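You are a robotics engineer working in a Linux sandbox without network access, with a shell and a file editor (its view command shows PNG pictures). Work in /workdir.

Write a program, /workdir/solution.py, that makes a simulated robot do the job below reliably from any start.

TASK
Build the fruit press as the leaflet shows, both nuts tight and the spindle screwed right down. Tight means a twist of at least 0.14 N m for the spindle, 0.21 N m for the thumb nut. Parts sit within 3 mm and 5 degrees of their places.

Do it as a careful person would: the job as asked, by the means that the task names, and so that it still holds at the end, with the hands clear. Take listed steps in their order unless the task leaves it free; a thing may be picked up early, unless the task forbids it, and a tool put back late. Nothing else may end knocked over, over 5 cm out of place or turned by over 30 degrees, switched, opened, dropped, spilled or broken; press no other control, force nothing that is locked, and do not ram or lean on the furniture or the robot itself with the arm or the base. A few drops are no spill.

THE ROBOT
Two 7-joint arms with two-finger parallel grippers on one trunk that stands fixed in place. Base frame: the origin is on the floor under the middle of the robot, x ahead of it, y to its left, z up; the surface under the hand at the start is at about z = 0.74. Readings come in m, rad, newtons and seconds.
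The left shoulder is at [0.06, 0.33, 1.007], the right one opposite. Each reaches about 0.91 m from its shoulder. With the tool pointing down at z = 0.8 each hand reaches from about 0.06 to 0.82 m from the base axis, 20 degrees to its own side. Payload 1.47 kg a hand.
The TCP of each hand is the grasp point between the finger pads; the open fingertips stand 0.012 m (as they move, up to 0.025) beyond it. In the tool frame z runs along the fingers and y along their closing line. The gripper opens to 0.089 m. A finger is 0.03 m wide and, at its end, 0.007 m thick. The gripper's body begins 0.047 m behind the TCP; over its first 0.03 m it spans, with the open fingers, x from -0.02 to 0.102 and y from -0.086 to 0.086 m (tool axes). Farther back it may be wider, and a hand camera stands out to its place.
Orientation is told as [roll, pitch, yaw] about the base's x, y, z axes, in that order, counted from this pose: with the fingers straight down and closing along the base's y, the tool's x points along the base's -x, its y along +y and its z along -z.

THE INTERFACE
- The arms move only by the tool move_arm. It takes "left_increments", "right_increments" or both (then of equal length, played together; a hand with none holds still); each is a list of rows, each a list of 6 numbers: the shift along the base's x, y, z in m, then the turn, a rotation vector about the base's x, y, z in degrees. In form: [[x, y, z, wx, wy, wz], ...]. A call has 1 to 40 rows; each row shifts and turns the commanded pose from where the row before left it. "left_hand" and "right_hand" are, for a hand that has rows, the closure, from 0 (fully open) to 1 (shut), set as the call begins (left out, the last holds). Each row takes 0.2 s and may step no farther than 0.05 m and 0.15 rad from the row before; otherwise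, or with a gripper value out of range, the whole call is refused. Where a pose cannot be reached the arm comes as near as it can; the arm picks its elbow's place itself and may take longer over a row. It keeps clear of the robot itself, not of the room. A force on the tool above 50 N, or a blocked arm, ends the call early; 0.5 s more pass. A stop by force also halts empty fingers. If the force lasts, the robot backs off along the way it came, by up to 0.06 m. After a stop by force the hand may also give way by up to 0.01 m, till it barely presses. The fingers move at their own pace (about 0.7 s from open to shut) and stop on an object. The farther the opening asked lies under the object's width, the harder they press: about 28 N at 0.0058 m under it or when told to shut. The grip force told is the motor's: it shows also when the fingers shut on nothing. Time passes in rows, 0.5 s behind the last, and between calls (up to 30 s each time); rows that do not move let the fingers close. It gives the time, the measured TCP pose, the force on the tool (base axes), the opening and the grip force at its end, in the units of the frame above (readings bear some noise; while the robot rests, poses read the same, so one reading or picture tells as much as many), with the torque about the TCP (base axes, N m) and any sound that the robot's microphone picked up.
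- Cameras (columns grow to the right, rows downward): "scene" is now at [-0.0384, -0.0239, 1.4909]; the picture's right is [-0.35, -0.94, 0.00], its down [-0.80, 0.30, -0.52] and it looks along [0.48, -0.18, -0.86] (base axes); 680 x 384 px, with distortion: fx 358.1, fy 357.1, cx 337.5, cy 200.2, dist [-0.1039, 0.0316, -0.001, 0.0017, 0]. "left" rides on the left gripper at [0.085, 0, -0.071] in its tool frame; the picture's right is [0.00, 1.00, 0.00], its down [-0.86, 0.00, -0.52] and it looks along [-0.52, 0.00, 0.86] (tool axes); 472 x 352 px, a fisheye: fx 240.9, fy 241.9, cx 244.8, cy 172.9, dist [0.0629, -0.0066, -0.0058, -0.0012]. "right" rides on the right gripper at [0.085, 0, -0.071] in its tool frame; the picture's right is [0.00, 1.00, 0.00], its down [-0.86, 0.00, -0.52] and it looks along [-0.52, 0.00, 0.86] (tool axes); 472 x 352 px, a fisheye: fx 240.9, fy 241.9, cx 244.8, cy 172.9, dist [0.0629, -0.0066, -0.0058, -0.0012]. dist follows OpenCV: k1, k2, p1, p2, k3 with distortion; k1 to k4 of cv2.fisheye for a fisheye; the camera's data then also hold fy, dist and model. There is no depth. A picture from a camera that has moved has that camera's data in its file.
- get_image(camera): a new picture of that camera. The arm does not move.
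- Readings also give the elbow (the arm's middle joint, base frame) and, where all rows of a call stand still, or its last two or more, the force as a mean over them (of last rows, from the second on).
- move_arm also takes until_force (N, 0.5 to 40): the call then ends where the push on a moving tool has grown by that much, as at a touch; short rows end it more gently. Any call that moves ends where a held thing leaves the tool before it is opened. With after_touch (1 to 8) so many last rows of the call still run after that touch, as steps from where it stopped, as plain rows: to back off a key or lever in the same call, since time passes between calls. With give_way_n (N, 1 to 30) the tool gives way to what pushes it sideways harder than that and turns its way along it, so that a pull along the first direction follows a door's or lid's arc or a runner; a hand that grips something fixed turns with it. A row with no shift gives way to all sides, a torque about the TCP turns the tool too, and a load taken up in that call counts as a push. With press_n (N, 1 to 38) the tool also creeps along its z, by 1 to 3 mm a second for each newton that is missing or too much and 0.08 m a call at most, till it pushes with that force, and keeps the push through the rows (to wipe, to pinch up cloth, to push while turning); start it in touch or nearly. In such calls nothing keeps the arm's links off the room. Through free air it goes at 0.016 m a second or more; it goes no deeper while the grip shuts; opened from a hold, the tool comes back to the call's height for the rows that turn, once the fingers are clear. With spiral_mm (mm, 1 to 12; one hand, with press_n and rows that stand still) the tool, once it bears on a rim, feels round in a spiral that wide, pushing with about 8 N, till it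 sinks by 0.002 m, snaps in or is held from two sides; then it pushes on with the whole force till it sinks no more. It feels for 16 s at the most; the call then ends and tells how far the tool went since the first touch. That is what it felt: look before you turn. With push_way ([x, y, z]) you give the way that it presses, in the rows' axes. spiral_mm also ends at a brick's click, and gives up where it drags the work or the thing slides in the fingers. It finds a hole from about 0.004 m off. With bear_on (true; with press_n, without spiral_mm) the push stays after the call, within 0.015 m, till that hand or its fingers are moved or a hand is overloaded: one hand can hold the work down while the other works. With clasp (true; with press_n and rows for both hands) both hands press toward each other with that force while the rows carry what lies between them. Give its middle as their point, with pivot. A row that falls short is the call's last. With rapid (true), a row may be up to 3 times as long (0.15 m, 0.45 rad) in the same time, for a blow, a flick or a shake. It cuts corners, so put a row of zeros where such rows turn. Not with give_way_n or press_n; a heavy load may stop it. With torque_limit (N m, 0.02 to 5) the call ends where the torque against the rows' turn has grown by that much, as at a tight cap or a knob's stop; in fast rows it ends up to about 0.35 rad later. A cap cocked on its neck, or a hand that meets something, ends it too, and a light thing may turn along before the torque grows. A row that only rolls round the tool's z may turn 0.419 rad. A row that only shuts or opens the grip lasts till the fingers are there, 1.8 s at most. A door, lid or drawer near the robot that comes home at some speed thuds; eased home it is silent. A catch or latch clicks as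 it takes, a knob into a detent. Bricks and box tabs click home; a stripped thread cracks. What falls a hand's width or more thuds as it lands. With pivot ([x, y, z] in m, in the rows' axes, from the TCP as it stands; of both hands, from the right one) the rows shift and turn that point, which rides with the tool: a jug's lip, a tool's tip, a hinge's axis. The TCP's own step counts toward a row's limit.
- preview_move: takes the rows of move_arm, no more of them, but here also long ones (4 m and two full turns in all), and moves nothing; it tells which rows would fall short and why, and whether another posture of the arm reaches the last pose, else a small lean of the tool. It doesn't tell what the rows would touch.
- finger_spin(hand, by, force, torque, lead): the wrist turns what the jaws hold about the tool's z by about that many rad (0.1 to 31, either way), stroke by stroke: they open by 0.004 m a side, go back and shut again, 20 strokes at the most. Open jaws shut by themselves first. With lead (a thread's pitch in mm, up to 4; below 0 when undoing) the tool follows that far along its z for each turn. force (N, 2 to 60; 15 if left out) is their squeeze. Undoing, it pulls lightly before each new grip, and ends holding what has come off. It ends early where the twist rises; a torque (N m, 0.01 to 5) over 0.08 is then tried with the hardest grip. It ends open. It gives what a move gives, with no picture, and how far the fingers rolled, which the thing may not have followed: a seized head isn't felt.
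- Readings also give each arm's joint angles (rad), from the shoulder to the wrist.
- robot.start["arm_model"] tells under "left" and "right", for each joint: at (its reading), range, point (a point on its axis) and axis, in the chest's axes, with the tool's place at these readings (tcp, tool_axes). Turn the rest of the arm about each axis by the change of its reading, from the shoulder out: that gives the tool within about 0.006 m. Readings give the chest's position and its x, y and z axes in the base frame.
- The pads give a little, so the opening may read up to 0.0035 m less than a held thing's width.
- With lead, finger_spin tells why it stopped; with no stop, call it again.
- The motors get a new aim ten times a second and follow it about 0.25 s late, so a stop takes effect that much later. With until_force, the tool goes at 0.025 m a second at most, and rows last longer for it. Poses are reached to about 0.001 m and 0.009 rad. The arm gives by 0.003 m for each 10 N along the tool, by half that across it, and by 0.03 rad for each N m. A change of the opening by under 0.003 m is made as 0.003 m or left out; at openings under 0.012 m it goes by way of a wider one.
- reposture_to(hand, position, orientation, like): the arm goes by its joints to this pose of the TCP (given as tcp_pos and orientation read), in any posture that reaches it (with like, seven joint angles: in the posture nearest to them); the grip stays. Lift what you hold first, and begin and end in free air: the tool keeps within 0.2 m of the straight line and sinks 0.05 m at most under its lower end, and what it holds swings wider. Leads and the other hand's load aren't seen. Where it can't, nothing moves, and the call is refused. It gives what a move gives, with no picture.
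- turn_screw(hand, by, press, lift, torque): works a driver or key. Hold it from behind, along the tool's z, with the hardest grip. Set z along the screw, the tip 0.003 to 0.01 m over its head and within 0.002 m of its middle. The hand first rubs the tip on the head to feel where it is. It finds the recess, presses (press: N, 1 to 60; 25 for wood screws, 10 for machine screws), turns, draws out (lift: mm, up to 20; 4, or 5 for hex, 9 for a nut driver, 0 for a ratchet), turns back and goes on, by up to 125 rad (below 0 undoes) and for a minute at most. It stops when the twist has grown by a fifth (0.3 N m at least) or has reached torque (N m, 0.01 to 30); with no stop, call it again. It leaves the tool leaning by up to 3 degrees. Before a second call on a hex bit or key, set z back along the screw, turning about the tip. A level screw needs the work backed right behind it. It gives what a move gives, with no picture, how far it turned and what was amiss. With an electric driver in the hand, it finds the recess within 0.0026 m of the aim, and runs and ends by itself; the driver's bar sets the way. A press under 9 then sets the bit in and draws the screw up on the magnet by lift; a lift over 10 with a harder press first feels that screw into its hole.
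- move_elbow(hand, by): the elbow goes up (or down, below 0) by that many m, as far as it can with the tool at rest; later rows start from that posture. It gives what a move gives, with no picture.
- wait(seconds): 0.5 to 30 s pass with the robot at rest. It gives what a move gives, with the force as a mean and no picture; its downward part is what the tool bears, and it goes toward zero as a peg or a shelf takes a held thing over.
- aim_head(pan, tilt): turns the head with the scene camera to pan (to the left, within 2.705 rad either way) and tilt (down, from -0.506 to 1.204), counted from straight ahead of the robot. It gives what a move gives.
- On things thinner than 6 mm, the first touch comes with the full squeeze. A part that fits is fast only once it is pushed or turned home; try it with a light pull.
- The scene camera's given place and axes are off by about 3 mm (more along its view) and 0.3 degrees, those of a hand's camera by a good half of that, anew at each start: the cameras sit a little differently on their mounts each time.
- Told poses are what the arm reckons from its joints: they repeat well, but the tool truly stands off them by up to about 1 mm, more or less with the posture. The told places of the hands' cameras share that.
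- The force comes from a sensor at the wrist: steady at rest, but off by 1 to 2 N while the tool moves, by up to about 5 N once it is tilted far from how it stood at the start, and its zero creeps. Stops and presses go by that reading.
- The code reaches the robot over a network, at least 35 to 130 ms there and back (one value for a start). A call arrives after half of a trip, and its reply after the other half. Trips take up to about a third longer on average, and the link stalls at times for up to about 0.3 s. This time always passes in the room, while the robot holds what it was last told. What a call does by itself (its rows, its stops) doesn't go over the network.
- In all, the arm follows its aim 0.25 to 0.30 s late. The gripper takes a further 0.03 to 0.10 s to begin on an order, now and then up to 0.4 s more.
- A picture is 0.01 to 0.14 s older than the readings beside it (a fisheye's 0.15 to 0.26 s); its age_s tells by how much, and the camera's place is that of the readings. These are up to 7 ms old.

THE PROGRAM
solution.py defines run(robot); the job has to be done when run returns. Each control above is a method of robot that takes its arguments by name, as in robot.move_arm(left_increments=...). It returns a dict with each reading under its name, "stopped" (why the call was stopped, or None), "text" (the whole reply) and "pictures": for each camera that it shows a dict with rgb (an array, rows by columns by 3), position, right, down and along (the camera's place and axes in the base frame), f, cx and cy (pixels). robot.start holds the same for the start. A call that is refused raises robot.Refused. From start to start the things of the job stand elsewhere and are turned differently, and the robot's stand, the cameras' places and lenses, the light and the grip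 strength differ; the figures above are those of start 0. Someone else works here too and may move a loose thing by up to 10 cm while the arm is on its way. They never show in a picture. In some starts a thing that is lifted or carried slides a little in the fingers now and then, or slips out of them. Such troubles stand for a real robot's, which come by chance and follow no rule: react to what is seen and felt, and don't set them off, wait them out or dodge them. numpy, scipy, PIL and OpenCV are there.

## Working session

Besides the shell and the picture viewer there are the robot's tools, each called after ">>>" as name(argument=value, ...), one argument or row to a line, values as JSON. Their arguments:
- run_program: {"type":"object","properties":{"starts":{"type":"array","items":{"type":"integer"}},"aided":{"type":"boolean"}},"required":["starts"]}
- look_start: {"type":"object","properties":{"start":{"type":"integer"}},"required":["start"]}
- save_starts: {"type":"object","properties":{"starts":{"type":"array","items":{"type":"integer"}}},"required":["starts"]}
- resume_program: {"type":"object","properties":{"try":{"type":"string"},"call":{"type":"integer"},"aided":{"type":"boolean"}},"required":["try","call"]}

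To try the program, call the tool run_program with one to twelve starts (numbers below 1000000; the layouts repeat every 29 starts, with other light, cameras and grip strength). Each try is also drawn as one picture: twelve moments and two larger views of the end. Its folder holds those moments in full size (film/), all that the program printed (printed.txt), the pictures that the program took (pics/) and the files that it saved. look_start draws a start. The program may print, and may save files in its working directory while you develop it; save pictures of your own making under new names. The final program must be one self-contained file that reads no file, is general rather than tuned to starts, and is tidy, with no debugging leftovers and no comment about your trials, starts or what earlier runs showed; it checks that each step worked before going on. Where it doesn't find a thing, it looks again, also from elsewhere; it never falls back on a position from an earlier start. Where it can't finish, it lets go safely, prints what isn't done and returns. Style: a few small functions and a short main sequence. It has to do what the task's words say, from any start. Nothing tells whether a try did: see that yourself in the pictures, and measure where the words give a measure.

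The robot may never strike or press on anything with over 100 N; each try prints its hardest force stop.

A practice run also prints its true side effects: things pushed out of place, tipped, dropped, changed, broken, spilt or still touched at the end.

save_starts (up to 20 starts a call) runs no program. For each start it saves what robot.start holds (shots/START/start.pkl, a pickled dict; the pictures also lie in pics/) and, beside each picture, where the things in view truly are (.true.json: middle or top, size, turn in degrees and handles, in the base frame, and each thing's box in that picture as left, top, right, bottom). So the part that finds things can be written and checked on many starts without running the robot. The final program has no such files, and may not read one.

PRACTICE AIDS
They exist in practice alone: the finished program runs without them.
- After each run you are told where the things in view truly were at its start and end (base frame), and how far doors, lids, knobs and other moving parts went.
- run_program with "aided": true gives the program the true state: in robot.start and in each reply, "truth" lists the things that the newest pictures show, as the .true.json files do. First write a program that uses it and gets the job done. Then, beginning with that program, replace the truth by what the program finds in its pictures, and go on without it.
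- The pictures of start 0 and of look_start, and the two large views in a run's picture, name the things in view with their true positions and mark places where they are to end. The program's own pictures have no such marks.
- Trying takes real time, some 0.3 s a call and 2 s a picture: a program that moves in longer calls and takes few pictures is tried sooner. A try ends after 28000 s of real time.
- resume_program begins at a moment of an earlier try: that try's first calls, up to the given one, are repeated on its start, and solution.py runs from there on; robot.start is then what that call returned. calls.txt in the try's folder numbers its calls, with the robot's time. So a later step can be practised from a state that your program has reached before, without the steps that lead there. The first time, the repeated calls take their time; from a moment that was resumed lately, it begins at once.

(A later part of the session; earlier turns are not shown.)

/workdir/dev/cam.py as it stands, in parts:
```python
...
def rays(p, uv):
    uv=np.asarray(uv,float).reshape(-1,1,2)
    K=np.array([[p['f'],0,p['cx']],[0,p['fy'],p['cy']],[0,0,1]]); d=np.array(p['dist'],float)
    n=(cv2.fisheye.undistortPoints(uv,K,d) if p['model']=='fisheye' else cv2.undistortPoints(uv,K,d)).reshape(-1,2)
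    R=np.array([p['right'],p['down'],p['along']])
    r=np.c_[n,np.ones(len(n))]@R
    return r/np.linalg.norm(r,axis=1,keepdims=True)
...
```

View /workdir/dev/m0.png

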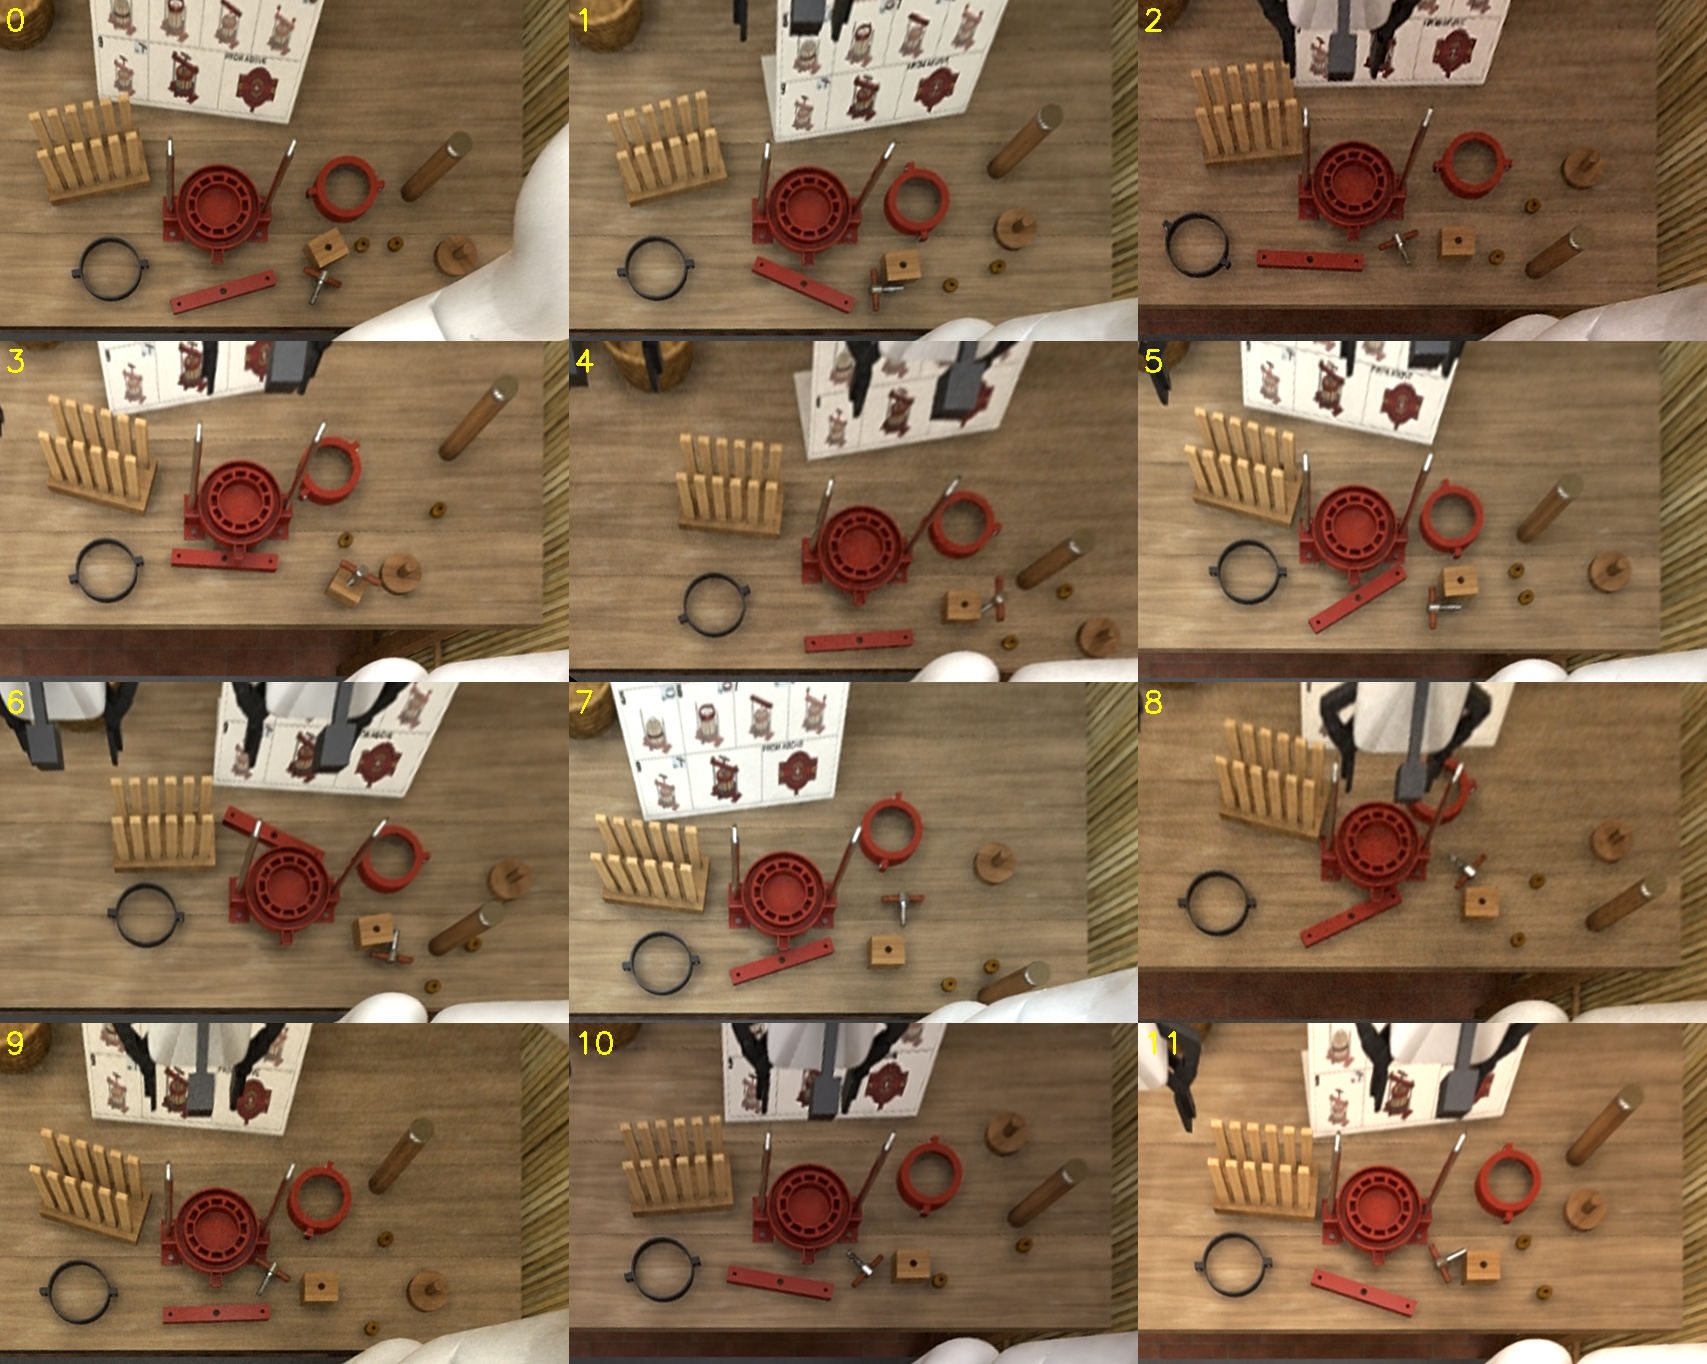

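View /workdir/dev/m1.png

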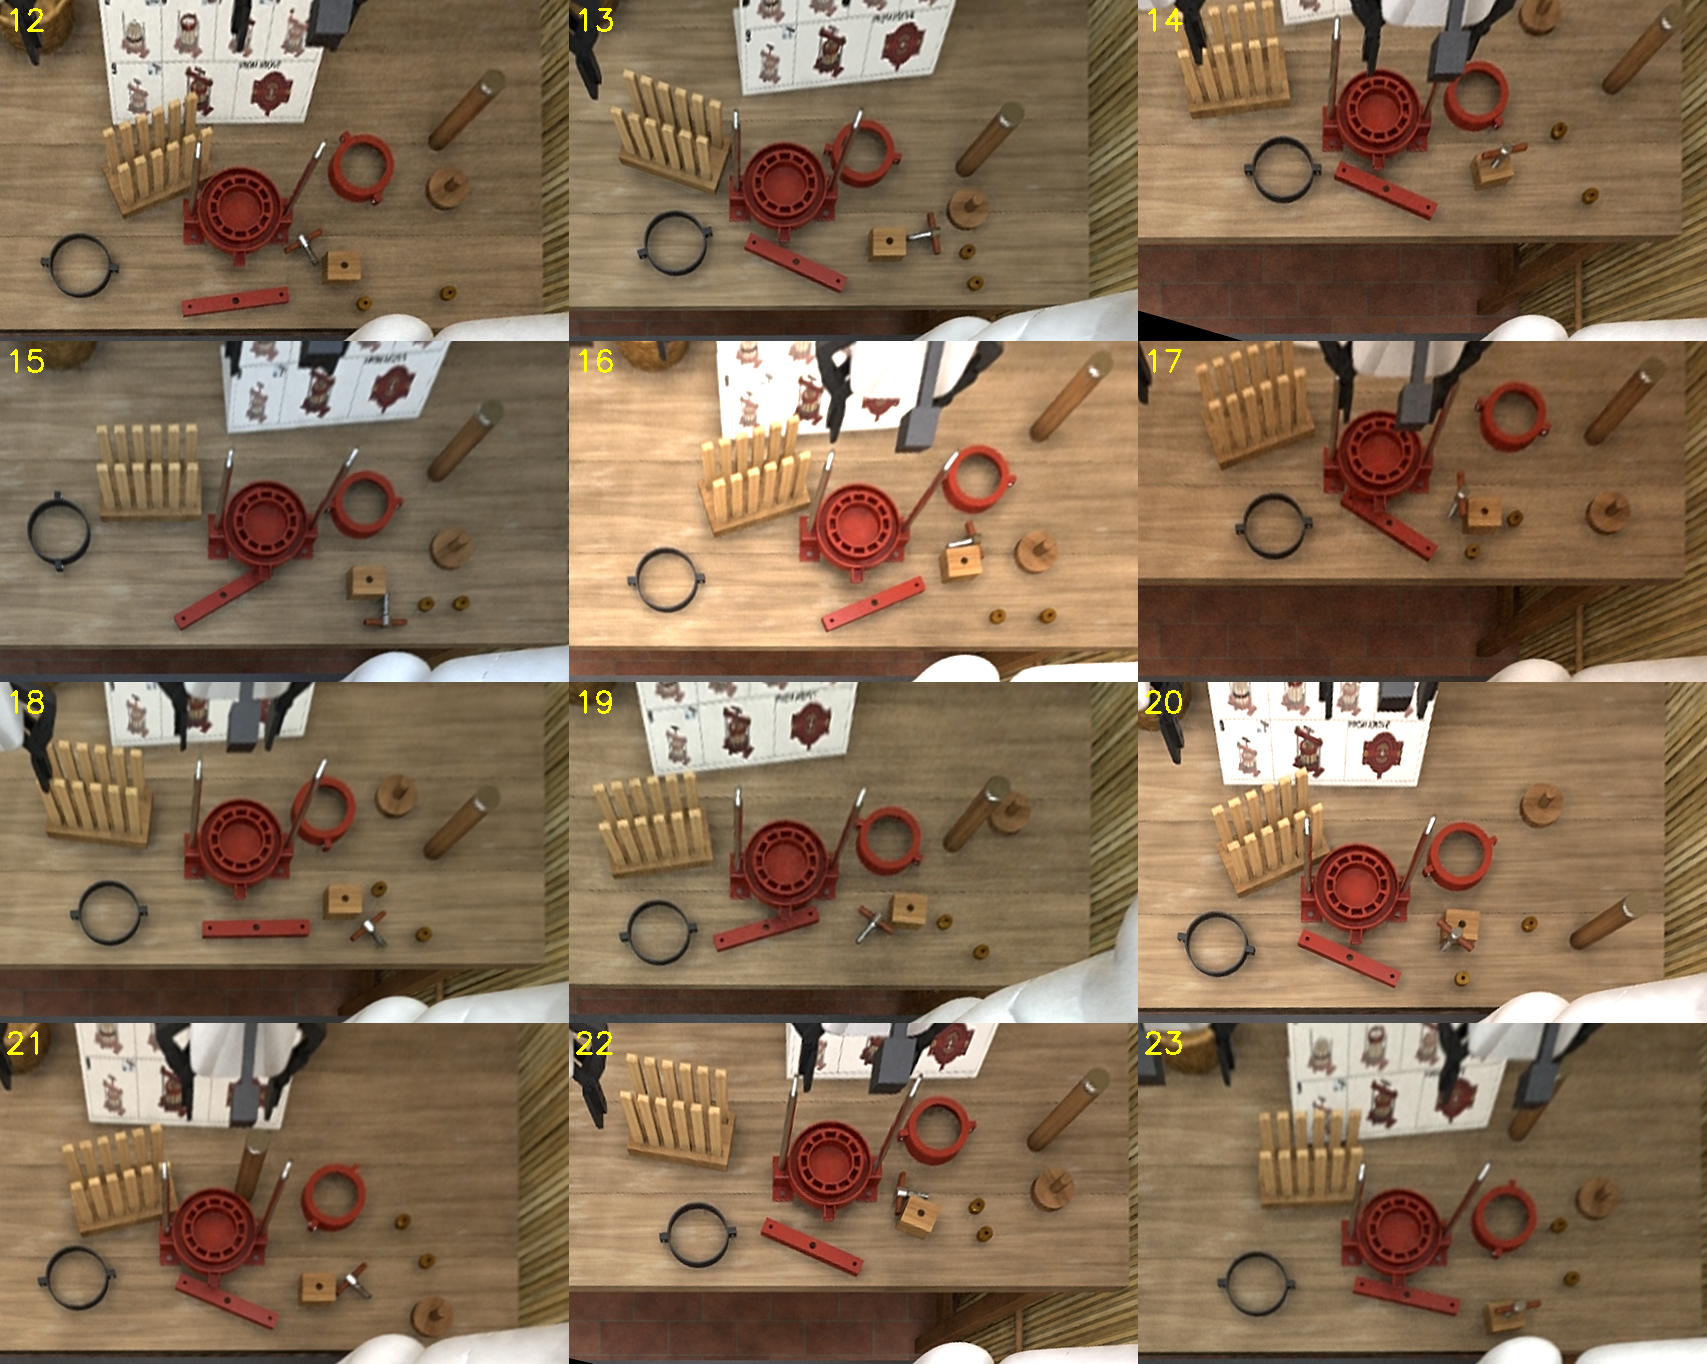

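View /workdir/dev/m2.png

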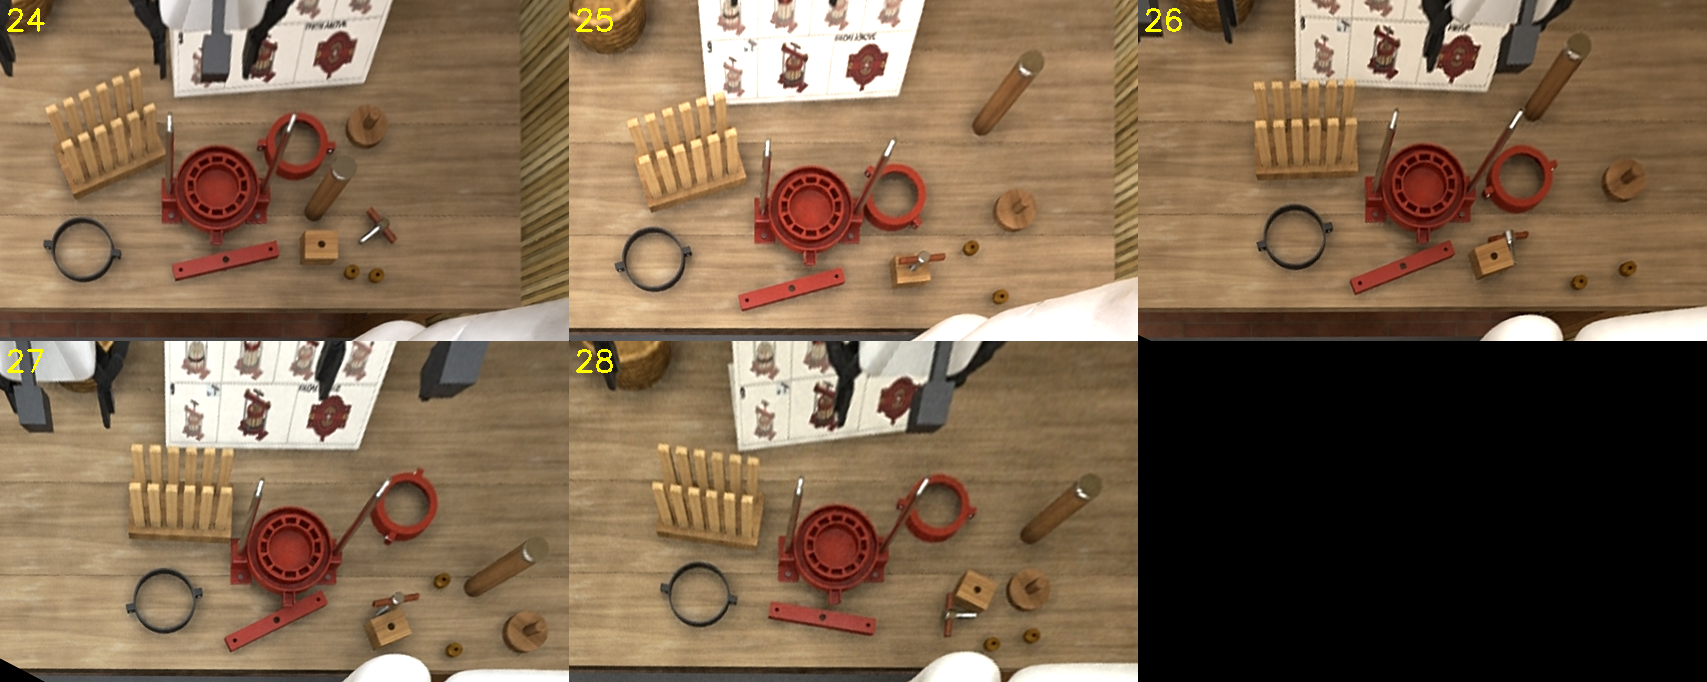

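```bash
cd /workdir; cat > dev/lib0.py <<'EOF'
import numpy as np, cv2, pickle, time, os
from scipy.spatial.transform import Rotation as Rot
R0=np.diag([-1.,1,-1])
def rpy(r=0,p=0,y=0): return Rot.from_euler('xyz',[r,p,y],degrees=True).as_matrix()@R0
class Arm:
    def __init__(s,robot,side,state):
        s.robot,s.side,s.state=robot,side,state
        s.sync()
    def get(s,k): return np.array(s.state['r'][s.side+'_'+k])
    def sync(s):
        s.p=s.get('tcp_pos'); s.R=Rot.from_euler('xyz',s.get('orientation')).as_matrix()@R0
    def rows(s,p,R,step=0.04,turn=7,n=1):
        d=np.array(p)-s.p; w=Rot.from_matrix(R@s.R.T).as_rotvec(degrees=True)
        n=int(max(n,np.ceil(np.linalg.norm(d)/step),np.ceil(np.linalg.norm(w)/turn)))
        return [list(map(float,np.r_[d,w]/n))]*n
    def call(s,rows,grip=None,**kw):
        if grip is not None: kw[s.side+'_hand']=grip
        r=s.robot.move_arm(**{s.side+'_increments':rows},**kw)
        s.state['r']=r
        return r
    def go(s,p=None,R=None,step=0.04,turn=7,grip=None,**kw):
        p=s.p if p is None else np.array(p,float); R=s.R if R is None else R
        rows=s.rows(p,R,step,turn)
        for i in range(0,len(rows),40):
            r=s.call(rows[i:i+40],grip,**kw)
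            if r['stopped']: 
                print('STOP',r['stopped']); s.sync(); return r
        s.p,s.R=p,R
        return r
    def show(s,tag=''):
        r=s.state['r']
        print(tag,'t',r['clock'],'cmd',s.p.round(4),'tcp',s.get('tcp_pos'),'ori',s.get('orientation'),'F',s.get('contact_force'),'M',s.get('moment'),'w',s.get('grip_width'),s.get('gripper_force'),'q',s.get('joint angles'))
def snap(robot,cam,name):
    r=robot.get_image(camera=cam)
    p=r['pictures'][cam]
    pickle.dump({k:v for k,v in r.items() if k!='pictures'}|{'pic':p},open(name+'.pkl','wb'))
    return p
EOF
cat > dev/e1.py <<'EOF'
def run(robot):
    print(os.getcwd(), os.listdir('.'), os.path.exists('/workdir/dev'))
    st={'r':robot.start}
    L,Rr=Arm(robot,'left',st),Arm(robot,'right',st)
    t=time.time()
    r=Rr.go([0.60,0.0,0.96],rpy(0,-25,0)); print(r['text']); print(r.keys(), r['pictures'].keys()); print(time.time()-t)
    snap(robot,'right','leaf0'); print(time.time()-t)
    for i,p in enumerate([[0.66,0.06,0.97],[0.66,-0.04,0.97],[0.65,-0.14,0.97],[0.61,-0.14,0.90],[0.61,-0.04,0.90]]):
        Rr.go(p); Rr.show(); snap(robot,'right',f'leaf{i+1}')
    Rr.go([0.5,-0.1,1.05],rpy())
    Rr.go([0.45,-0.4,1.1],rpy())
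    r=robot.aim_head(pan=0,tilt=0.8); print(r['text']); print(r['pictures'].keys())
EOF
cat dev/lib0.py dev/e1.py > solution.py
```

```text
(no output)
```

>>> run_program(
  starts=[0],
  aided=true,
)

```text
start 0: the program ran to its end; ended at 16 s after 15 calls; force stops 0; side effects: none; picture: runs/003_start0/film.png
truly, at the start (base frame, m): stave middle [0.476, 0.187, 0.801], turned -78.0 degrees; stave middle [0.554, 0.168, 0.801], turned -78.0 degrees; stave middle [0.497, 0.087, 0.801], turned -78.0 degrees; stave middle [0.568, 0.101, 0.801], turned -78.0 degrees; stave middle [0.54, 0.234, 0.801], turned -78.0 degrees; stave middle [0.49, 0.12, 0.801], turned -78.0 degrees; stave middle [0.574, 0.068, 0.801], turned -78.0 degrees; stave middle [0.504, 0.053, 0.801], turned -78.0 degrees; stave middle [0.547, 0.201, 0.801], turned -78.0 degrees; stave middle [0.47, 0.22, 0.801], turned -78.0 degrees; stave middle [0.561, 0.135, 0.801], turned -78.0 degrees; stave middle [0.483, 0.153, 0.801], turned -78.0 degrees; black hoop middle [0.301, 0.11, 0.749], turned -82.0 degrees; red top hoop middle [0.475, -0.402, 0.75], turned -84.0 degrees; pressing plate middle [0.332, -0.646, 0.761], turned -139.0 degrees; pressing block middle [0.476, -0.551, 0.806], turned 106.0 degrees
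truly, at the end (base frame, m): stave middle [0.476, 0.187, 0.801], turned -78.0 degrees; stave middle [0.554, 0.168, 0.801], turned -78.0 degrees; stave middle [0.497, 0.087, 0.801], turned -78.0 degrees; stave middle [0.568, 0.101, 0.801], turned -78.0 degrees; stave middle [0.54, 0.234, 0.801], turned -78.0 degrees; stave middle [0.49, 0.12, 0.801], turned -78.0 degrees; stave middle [0.574, 0.068, 0.801], turned -78.0 degrees; stave middle [0.504, 0.053, 0.801], turned -78.0 degrees; stave middle [0.547, 0.201, 0.801], turned -78.0 degrees; stave middle [0.47, 0.22, 0.801], turned -78.0 degrees; stave middle [0.561, 0.135, 0.801], turned -78.0 degrees; stave middle [0.483, 0.153, 0.801], turned -78.0 degrees; black hoop middle [0.301, 0.11, 0.749], turned -82.0 degrees; red top hoop middle [0.475, -0.402, 0.75], turned -84.0 degrees; pressing plate middle [0.332, -0.646, 0.761], turned -139.0 degrees; pressing block middle [0.476, -0.551, 0.806], turned 106.0 degrees
433, 0.73, -2.251]
right_elbow: [0.182, -0.2569, 1.2678]
right joints allow a turn about the tool's z of: [6.109, -0.873]
chest position: [0.0, 0.0001, 1.0068]
chest axes: [[1.0, 0.0, 0.0], [0.0, 1.0, 0.0], [0.0, 0.0, 1.0]]
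head pan, tilt: [-0.36, 1.028]
dict_keys(['stopped', 'text', 'clock', 'left_tcp_pos', 'left_orientation', 'left_contact_force', 'left_moment', 'left_grip_width', 'left_gripper_force', 'left_joint angles', 'left_elbow', 'right_tcp_pos', 'right_orientation', 'right_contact_force', 'right_moment', 'right_grip_width', 'right_gripper_force', 'right_joint angles', 'right_elbow', "right joints allow a turn about the tool's z of", 'chest position', 'chest axes', 'head pan, tilt', 'truth', 'pictures']) dict_keys([])
2.409390926361084
3.1724131107330322
 t 3.5 cmd [0.66 0.06 0.97] tcp [0.6595 0.0596 0.9695] ori [ 0.    -0.431 -0.002] F [-0.2 -0.1 -0.2] M [ 0.01 -0.03  0.01] w 0.0888 0.2 q [ 0.546  0.62   0.138  1.3   -0.426  0.916 -2.286]
 t 5.6 cmd [ 0.66 -0.04  0.97] tcp [ 0.66   -0.0397  0.9698] ori [ 0.002 -0.436 -0.002] F [0.  0.1 0.3] M [-0.01  0.03  0.  ] w 0.0888 0.0 q [ 0.375  0.41   0.148  1.634 -0.391  0.749 -2.4  ]
 t 7.0 cmd [ 0.65 -0.14  0.97] tcp [ 0.6503 -0.1395  0.9697] ori [ 0.002 -0.438 -0.002] F [ 0.1 -0.1  0. ] M [0.   0.02 0.01] w 0.0888 0.0 q [ 0.208  0.241  0.148  1.883 -0.305  0.625 -2.587]
 t 9.1 cmd [ 0.61 -0.14  0.9 ] tcp [ 0.6102 -0.1392  0.8995] ori [ 0.002 -0.436  0.   ] F [0.  0.2 0.1] M [-0.03  0.01 -0.01] w 0.0888 0.0 q [ 0.236  0.23   0.119  2.108 -0.424  0.422 -2.44 ]
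 t 10.4 cmd [ 0.61 -0.04  0.9 ] tcp [ 0.6109 -0.0404  0.8998] ori [ 0.    -0.436 -0.002] F [ 0.5  0.2 -0.1] M [-0.04  0.06 -0.01] w 0.0888 0.0 q [ 0.44   0.36   0.091  1.908 -0.487  0.545 -2.243]
clock: 15.8
left_tcp_pos: [0.3195, 0.2265, 1.1584]
left_orientation: [0.0, -0.002, 0.0]
left_contact_force: [0.2, -0.4, 0.2]
left_moment: [0.06, 0.03, 0.0]
left_grip_width: 0.0888
left_gripper_force: 0.1
left_joint angles: [1.169, -0.719, -0.44, 2.014, -0.291, 1.787, -2.377]
left_elbow: [0.019, 0.484, 1.259]
right_tcp_pos: [0.4506, -0.4, 1.0999]
right_orientation: [0.002, 0.0, -0.004]
right_contact_force: [0.1, 0.0, -0.1]
right_moment: [0.01, 0.02, 0.0]
right_grip_width: 0.0888
right_gripper_force: 0.0
right_joint angles: [0.787, -0.408, -0.764, 1.93, -0.276, 1.515, -3.058]
right_elbow: [0.0282, -0.4132, 1.2909]
chest position: [0.0, 0.0001, 1.0068]
chest axes: [[1.0, 0.0, 0.0], [0.0, 1.0, 0.0], [0.0, 0.0, 1.0]]
head pan, tilt: [0.0, 0.799]
dict_keys([])
```

```bash
cd /workdir; ls -R runs/003_start0 | head -50; head -c 1500 runs/003_start0/printed.txt; cat runs/003_start0/calls.txt | cut -c1-200; python3 -c "
import pickle,cv2,numpy as np
ims=[pickle.load(open(f'runs/003_start0/leaf{i}.pkl','rb'))['pic']['rgb'][::-1,::-1,::-1] for i in range(6)]
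cv2.imwrite('dev/a.png',np.vstack([np.hstack(ims[:3]),np.hstack(ims[3:])]))
"
```

```text
runs/003_start0:
calls.txt
film
film.png
leaf0.pkl
leaf1.pkl
leaf2.pkl
leaf3.pkl
leaf4.pkl
leaf5.pkl
pics
printed.txt
solution.py

runs/003_start0/film:
00_0s.png
01_0s.png
02_6s.png
03_6s.png
04_6s.png
05_6s.png
06_12s.png
07_12s.png
08_12s.png
09_12s.png
10_16s.png
11_16s.png

runs/003_start0/pics:
000_left.json
000_left.png
000_right.json
000_right.png
000_scene.json
000_scene.png
002_right.json
002_right.png
004_right.json
004_right.png
007_right.json
007_right.png
009_right.json
009_right.png
011_right.json
011_right.png
013_right.json
013_right.png
/workdir/runs/003_start0 ['.link', 'solution.py', 'printed.txt', 'pics'] True
clock: 2.2
left_tcp_pos: [0.3194, 0.2266, 1.1583]
left_orientation: [0.0, -0.002, 0.0]
left_contact_force: [0.1, -0.1, 0.0]
left_moment: [0.02, 0.01, 0.0]
left_grip_width: 0.0888
left_gripper_force: 0.1
left_joint angles: [1.169, -0.719, -0.44, 2.014, -0.291, 1.787, -2.377]
left_elbow: [0.019, 0.484, 1.259]
right_tcp_pos: [0.5997, 0.0, 0.9598]
right_orientation: [0.0, -0.431, -0.002]
right_contact_force: [-0.1, -0.1, -0.1]
right_moment: [0.02, 0.0, 0.01]
right_grip_width: 0.0888
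right_gripper_force: 0.0
right_joint angles: [0.496, 0.323, 0.129, 1.777, -0.433, 0.73, -2.251]
right_elbow: [0.182, -0.2569, 1.2678]
right joints allow a turn about the tool's z of: [6.109, -0.873]
chest position: [0.0, 0.0001, 1.0068]
chest axes: [[1.0, 0.0, 0.0], [0.0, 1.0, 0.0], [0.0, 0.0, 1.0]]
head pan, tilt: [-0.36, 1.028]
dict_keys(['stopped', 'text', 'clock', 'left_tcp_pos', 'left_orientation', 'left_contact_force', 'left_moment', 'left_grip_width', 'left_gripper_force', 'left_joint angles', 'left_elbow', 'right_tcp_pos', 'right_orientation', 'right_contact_force', 'right_moment', 'right_grip_width', 'right_gripper_force', 'right_joint angles', 'right_elbow', "right joints allow a turn about the tool's z of", 'chest position', 'chest axes', 'head pan, tilt', 'truth', 'pictures']) dict_keys([])
2.409390926361084
3.1724131107330322
 t 3.5 cmd [0.66 0.06 0.97] tcp [0.6595 0.0596 0.9695] ori [ 0.    -0.431 -0.002] F [-01 2.2 s move_arm
2 2.2 s get_image
3 3.5 s move_arm
4 3.5 s get_image
5 5.6 s move_arm
6 5.6 s get_image
7 7.0 s move_arm
8 7.1 s get_image
9 9.1 s move_arm
10 9.2 s get_image
11 10.4 s move_arm
12 10.5 s get_image
13 12.3 s move_arm
14 14.5 s move_arm
15 15.8 s aim_head
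```

View /workdir/dev/a.png

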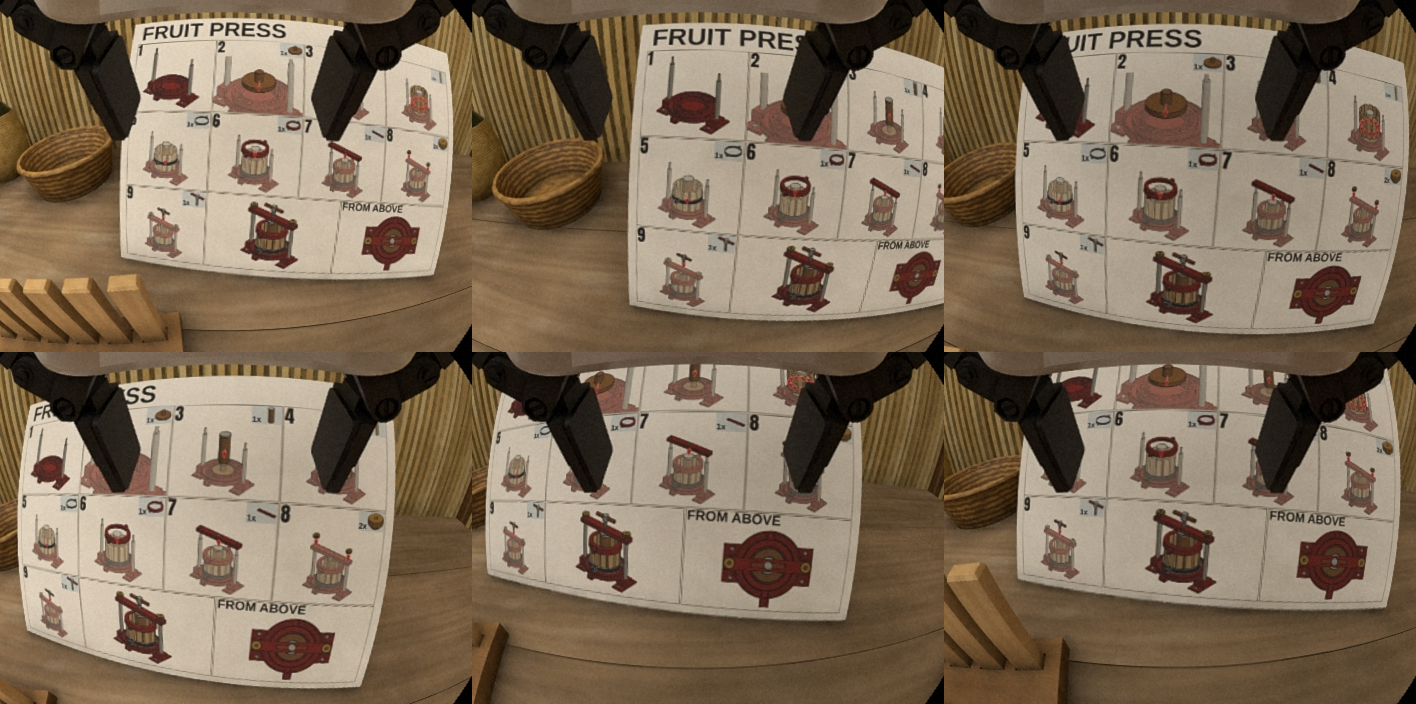

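View /workdir/runs/003_start0/film.png

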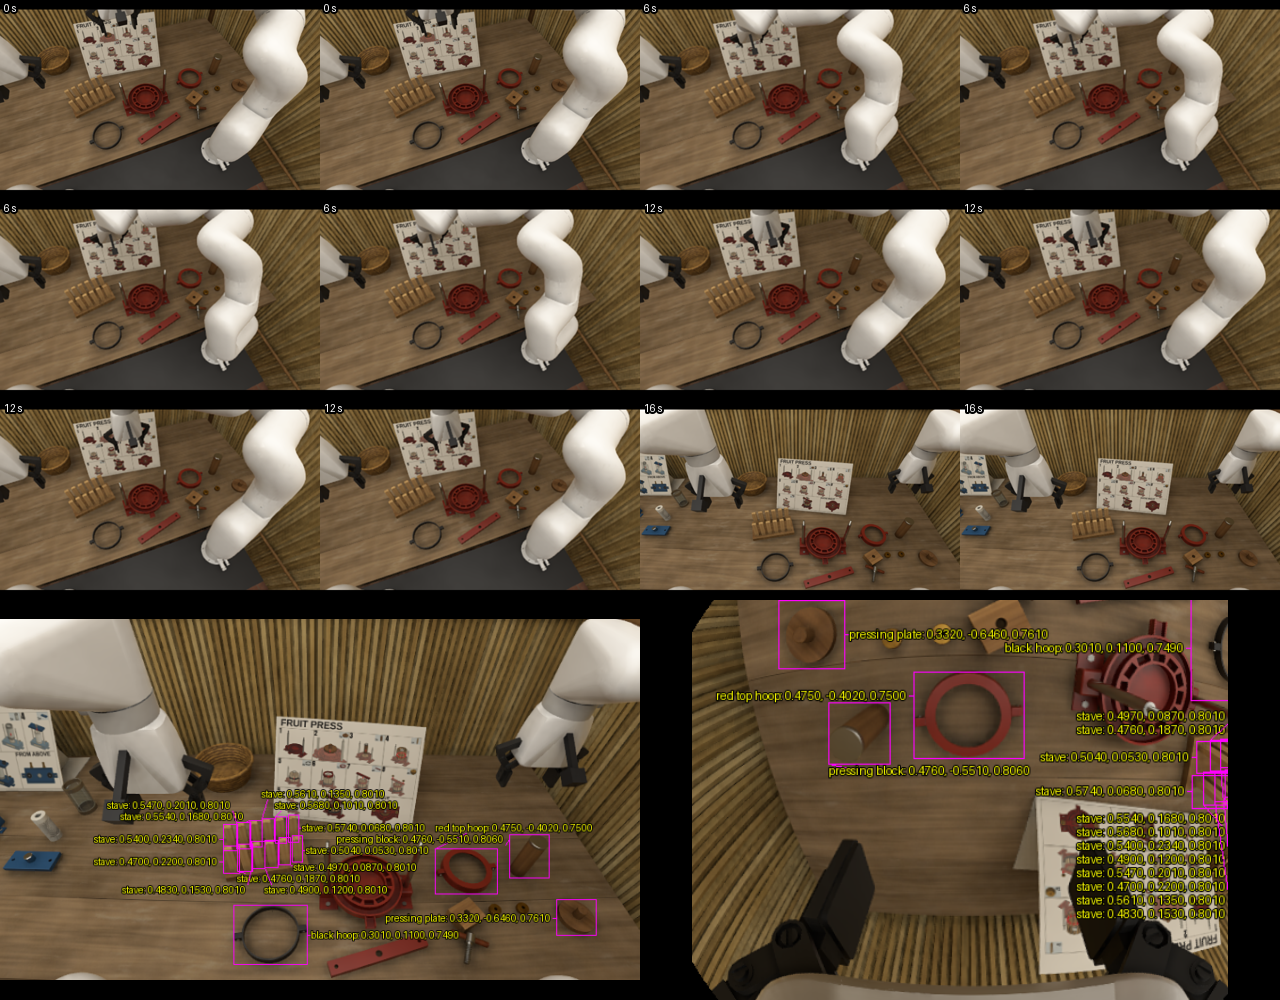

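```bash
cd /workdir; cat > dev/e1.py <<'EOF'
def run(robot):
    st={'r':robot.start}
    L,Rr=Arm(robot,'left',st),Arm(robot,'right',st)
    Rr.go([0.60,0.0,0.99],rpy(0,-15,0))
    k=0
    for z,x in [(1.0,0.72),(0.93,0.70),(0.87,0.67)]:
      for y in ([0.04,-0.03,-0.10,-0.17] if z!=0.93 else [-0.17,-0.10,-0.03,0.0]):
        if z==0.87 and y>0: continue
        Rr.go([x+0.15*(y+0.05),y,z]); snap(robot,'right',f'leaf{k}'); k+=1
    Rr.go([0.55,-0.1,1.05],rpy())
EOF
python3 - <<'EOF'
import sys; sys.path.insert(0,'/workdir/dev')
from cam import *
import pickle
P=[pickle.load(open(f'/workdir/runs/003_start0/leaf{i}.pkl','rb'))['pic'] for i in range(6)]
def tri(obs):
    A=np.zeros((3,3));b=np.zeros(3)
    for p,uv in obs:
        r=rays(p,[uv])[0];M=np.eye(3)-np.outer(r,r);A+=M;b+=M@p['position']
    return np.linalg.solve(A,b)
f=lambda i,x,y:(P[i],(471-(x-472*(i%3)),351-(y-352*(i//3))))
print(tri([f(0,121,258),f(1,629,304),f(4,488,579),f(3,27,632)]))
print(tri([f(0,435,276),f(2,1373,329),f(3,361,686),f(4,847,619)]))
print(tri([f(0,136,24),f(1,645,24),f(3,31,398)]))
EOF
```

```text
[0.67297208 0.13928783 0.73783609]
[ 0.61478483 -0.27896646  0.74683503]
[0.82653449 0.1167433  1.00778316]
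```

```bash
cd /workdir; cat > dev/e1.py <<'EOF'
def run(robot):
    st={'r':robot.start}
    L,Rr=Arm(robot,'left',st),Arm(robot,'right',st)
    o=np.array([0.673,0.139,0.742]); u=np.array([-0.058,-0.418,0]); v=np.array([0.153,-0.022,0.27])
    n=np.cross(u,v); n/=np.linalg.norm(n)
    R=rpy(0,-15,-8)
    Rr.go([0.60,0.0,0.99],R)
    k=0
    for b in [0.72,0.44,0.17]:
      for a in ([0.125,0.375,0.625,0.875] if b!=0.44 else [0.875,0.625,0.375,0.125]):
        if b==0.17 and a<0.2: a=0.25
        c=o+a*u+b*v
        al=R@np.array([-0.52,0,0.86]); dn=R@np.array([-0.86,0,-0.52])
        cam=c-(al-0.2*dn)*0.16
        tcp=cam-R@np.array([0.085,0,-0.071])
        print(tcp,(tcp-o)@n)
        Rr.go(tcp); snap(robot,'right',f'leaf{k}'); k+=1
    Rr.go([0.55,-0.1,1.05],rpy())
    # close views of the parts
    def look(name,c,yaw=0,pitch=0,d=0.2,arm=Rr):
        R=rpy(0,pitch,yaw)
        al=R@np.array([-0.52,0,0.86]); dn=R@np.array([-0.86,0,-0.52])
        cam=np.array(c)-(al-0.2*dn)*d
        tcp=cam-R@np.array([0.085,0,-0.071])
        arm.go([arm.p[0],arm.p[1],max(arm.p[2],1.0)])
        arm.go([tcp[0],tcp[1],max(tcp[2],1.0)],R)
        arm.go(tcp); arm.show(name); snap(robot,arm.side,name)
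    look('base0',[0.44,-0.13,0.78],d=0.25)
    look('base1',[0.44,-0.13,0.78],d=0.25,pitch=20)
    look('base2',[0.44,-0.13,0.84],d=0.28,pitch=-30)
    look('base3',[0.44,-0.13,0.78],d=0.16,pitch=20)
    look('red0',[0.475,-0.402,0.75],d=0.18,pitch=20)
    look('red1',[0.475,-0.402,0.75],d=0.2,pitch=-20)
    look('blk0',[0.476,-0.551,0.81],d=0.2,pitch=-20)
    look('plate0',[0.332,-0.646,0.76],d=0.16,pitch=-10)
    look('nut0',[0.36,-0.48,0.75],d=0.16,pitch=0)
    look('spin0',[0.28,-0.36,0.75],d=0.16,pitch=0)
    look('spin1',[0.28,-0.36,0.75],d=0.16,pitch=20)
    look('bar0',[0.26,-0.14,0.75],d=0.18,pitch=10)
    Rr.go([0.4,-0.3,1.05],rpy())
    look('black0',[0.301,0.11,0.75],d=0.17,pitch=20,arm=L)
    look('black1',[0.301,0.11,0.75],d=0.2,pitch=-10,arm=L)
    look('rack0',[0.522,0.144,0.8],d=0.22,pitch=20,arm=L)
    look('rack1',[0.522,0.144,0.8],d=0.24,pitch=-15,arm=L)
EOF
cat dev/lib0.py dev/e1.py > solution.py
```

```text
(no output)
```

>>> run_program(
  starts=[0],
)

```text
start 0: the program ran to its end; ended at 108 s after 91 calls; force stops 1, the hardest at 64 N; side effects: none; picture: runs/004_start0/film.png
truly, at the start (base frame, m): stave middle [0.476, 0.187, 0.801], turned -78.0 degrees; stave middle [0.554, 0.168, 0.801], turned -78.0 degrees; stave middle [0.497, 0.087, 0.801], turned -78.0 degrees; stave middle [0.568, 0.101, 0.801], turned -78.0 degrees; stave middle [0.54, 0.234, 0.801], turned -78.0 degrees; stave middle [0.49, 0.12, 0.801], turned -78.0 degrees; stave middle [0.574, 0.068, 0.801], turned -78.0 degrees; stave middle [0.504, 0.053, 0.801], turned -78.0 degrees; stave middle [0.547, 0.201, 0.801], turned -78.0 degrees; stave middle [0.47, 0.22, 0.801], turned -78.0 degrees; stave middle [0.561, 0.135,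 0.801], turned -78.0 degrees; stave middle [0.483, 0.153, 0.801], turned -78.0 degrees; black hoop middle [0.301, 0.11, 0.749], turned -82.0 degrees; red top hoop middle [0.475, -0.402, 0.75], turned -84.0 degrees; pressing plate middle [0.332, -0.646, 0.761], turned -139.0 degrees; pressing block middle [0.476, -0.551, 0.806], turned 106.0 degrees
truly, at the end (base frame, m): stave middle [0.476, 0.187, 0.801], turned -78.0 degrees; stave middle [0.554, 0.168, 0.801], turned -78.0 degrees; stave middle [0.497, 0.087, 0.801], turned -78.0 degrees; stave middle [0.568, 0.101, 0.801], turned -78.0 degrees; stave middle [0.54, 0.234, 0.801], turned -78.0 degrees; stave middle [0.49, 0.12, 0.801], turned -78.0 degrees; stave middle [0.574, 0.068, 0.801], turned -78.0 degrees; stave middle [0.504, 0.053, 0.801], turned -78.0 degrees; stave middle [0.547, 0.201, 0.801], turned -78.0 degrees; stave middle [0.47, 0.22, 0.801], turned -78.0 degrees; stave middle [0.561, 0.135, 0.801], turned -78.0 degrees; stave middle [0.483, 0.153, 0.801], turned -78.0 degrees; black hoop middle [0.301, 0.11, 0.749], turned -82.0 degrees; red top hoop middle [0.475, -0.402, 0.75], turned -84.0 degrees; pressing plate middle [0.332, -0.646, 0.761], turned -139.0 degrees; pressing block middle [0.476, -0.551, 0.806], turned 106.0 degrees
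-0.01] w 0.0888 0.1 q [ 0.122  0.44   0.286  1.803  0.017  1.236 -2.763]
red0 t 50.3 cmd [ 0.5311 -0.402   0.8387] tcp [ 0.5333 -0.4019  0.8389] ori [0.012 0.349 0.014] F [-0.2 -0.1 -0.1] M [ 0.02 -0.03  0.  ] w 0.0888 0.0 q [-0.805  0.6    0.805  1.773 -0.431  1.33  -2.983]
red1 t 55.5 cmd [ 0.4478 -0.402   0.8697] tcp [ 0.4501 -0.4025  0.869 ] ori [ 0.002 -0.349  0.016] F [-0.1 -0.3 -0.2] M [ 0.05 -0.01  0.01] w 0.0888 0.1 q [-2.265  0.578  1.944  2.686 -0.941  0.515 -2.71 ]
blk0 t 60.2 cmd [ 0.4488 -0.551   0.9297] tcp [ 0.4511 -0.551   0.9288] ori [ 0.002 -0.351  0.014] F [ 0.1 -0.2  0.2] M [0.02 0.01 0.  ] w 0.0888 0.1 q [-2.239  1.049  1.84   2.384 -1.079  1.019 -2.976]
plate0 t 65.8 cmd [ 0.3464 -0.646   0.8471] tcp [ 0.3494 -0.6439  0.9141] ori [ 0.009 -0.175  0.005] F [ 0.1 -0.2 -0.1] M [0.04 0.01 0.  ] w 0.0888 0.1 q [-1.99   2.053  2.234  2.258 -1.597  2.194 -3.061]
nut0 t 70.5 cmd [ 0.3893 -0.48    0.8332] tcp [ 0.3917 -0.4778  0.9   ] ori [0.007 0.003 0.003] F [ 0.  -0.2 -0.1] M [ 0.03 -0.01  0.  ] w 0.0888 0.1 q [-1.834  1.681  2.026  2.382 -1.299  1.962 -2.567]
spin0 t 75.6 cmd [ 0.3093 -0.36    0.8332] tcp [ 0.312  -0.3583  0.8998] ori [0.007 0.003 0.004] F [ 0.1 -0.2  0. ] M [0.04 0.02 0.01] w 0.0888 0.0 q [-1.869  1.662  2.135  2.719 -1.073  1.873 -2.243]
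spin1 t 80.3 cmd [ 0.336  -0.36    0.8182] tcp [ 0.338  -0.3582  0.8851] ori [0.007 0.349 0.003] F [ 0.  -0.6 -0.1] M [ 0.09 -0.01 -0.03] w 0.0888 0.1 q [-1.625  1.396  1.906  2.403 -0.932  1.888 -2.264]
bar0 t 86.9 cmd [ 0.2998 -0.14    0.8471] tcp [ 0.3028 -0.1386  0.9144] ori [0.009 0.176 0.004] F [ 0.1 -0.2  0. ] M [ 0.04  0.   -0.01] w 0.0888 0.0 q [-1.267  0.932  2.037  2.501 -0.661  1.351 -1.899]
black0 t 93.6 cmd [0.357  0.11   0.8284] tcp [0.357  0.1108 0.8277] ori [0.    0.351 0.002] F [0.1 0.  0.7] M [ 0.01 -0.03 -0.01] w 0.0888 0.1 q [ 1.312  0.164 -0.784  2.306  0.332  1.056 -2.834]
black1 t 98.5 cmd [0.295  0.11   0.8726] tcp [0.2947 0.1106 0.873 ] ori [ 0.    -0.173  0.   ] F [ 0.3 -0.1  0.3] M [0.   0.05 0.  ] w 0.0888 0.1 q [ 1.194 -0.485 -0.403  2.786 -0.468  0.744 -1.981]
rack0 t 103.6 cmd [0.5782 0.144  0.9297] tcp [0.578  0.1438 0.9296] ori [ 0.002  0.349 -0.003] F [-0.1  0.   0.5] M [ 0.02 -0.03 -0.01] w 0.0888 0.0 q [ 0.717  0.691 -0.642  1.267  0.433  1.66  -3.061]
rack1 t 107.6 cmd [0.4819 0.144  0.9553] tcp [0.4817 0.1441 0.9548] ori [ 0.002 -0.26  -0.002] F [-0.3  0.4  0. ] M [-0.07 -0.02  0.  ] w 0.0888 0.0 q [ 1.133 -0.209 -0.651  2.323 -0.353  0.782 -2.438]
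```

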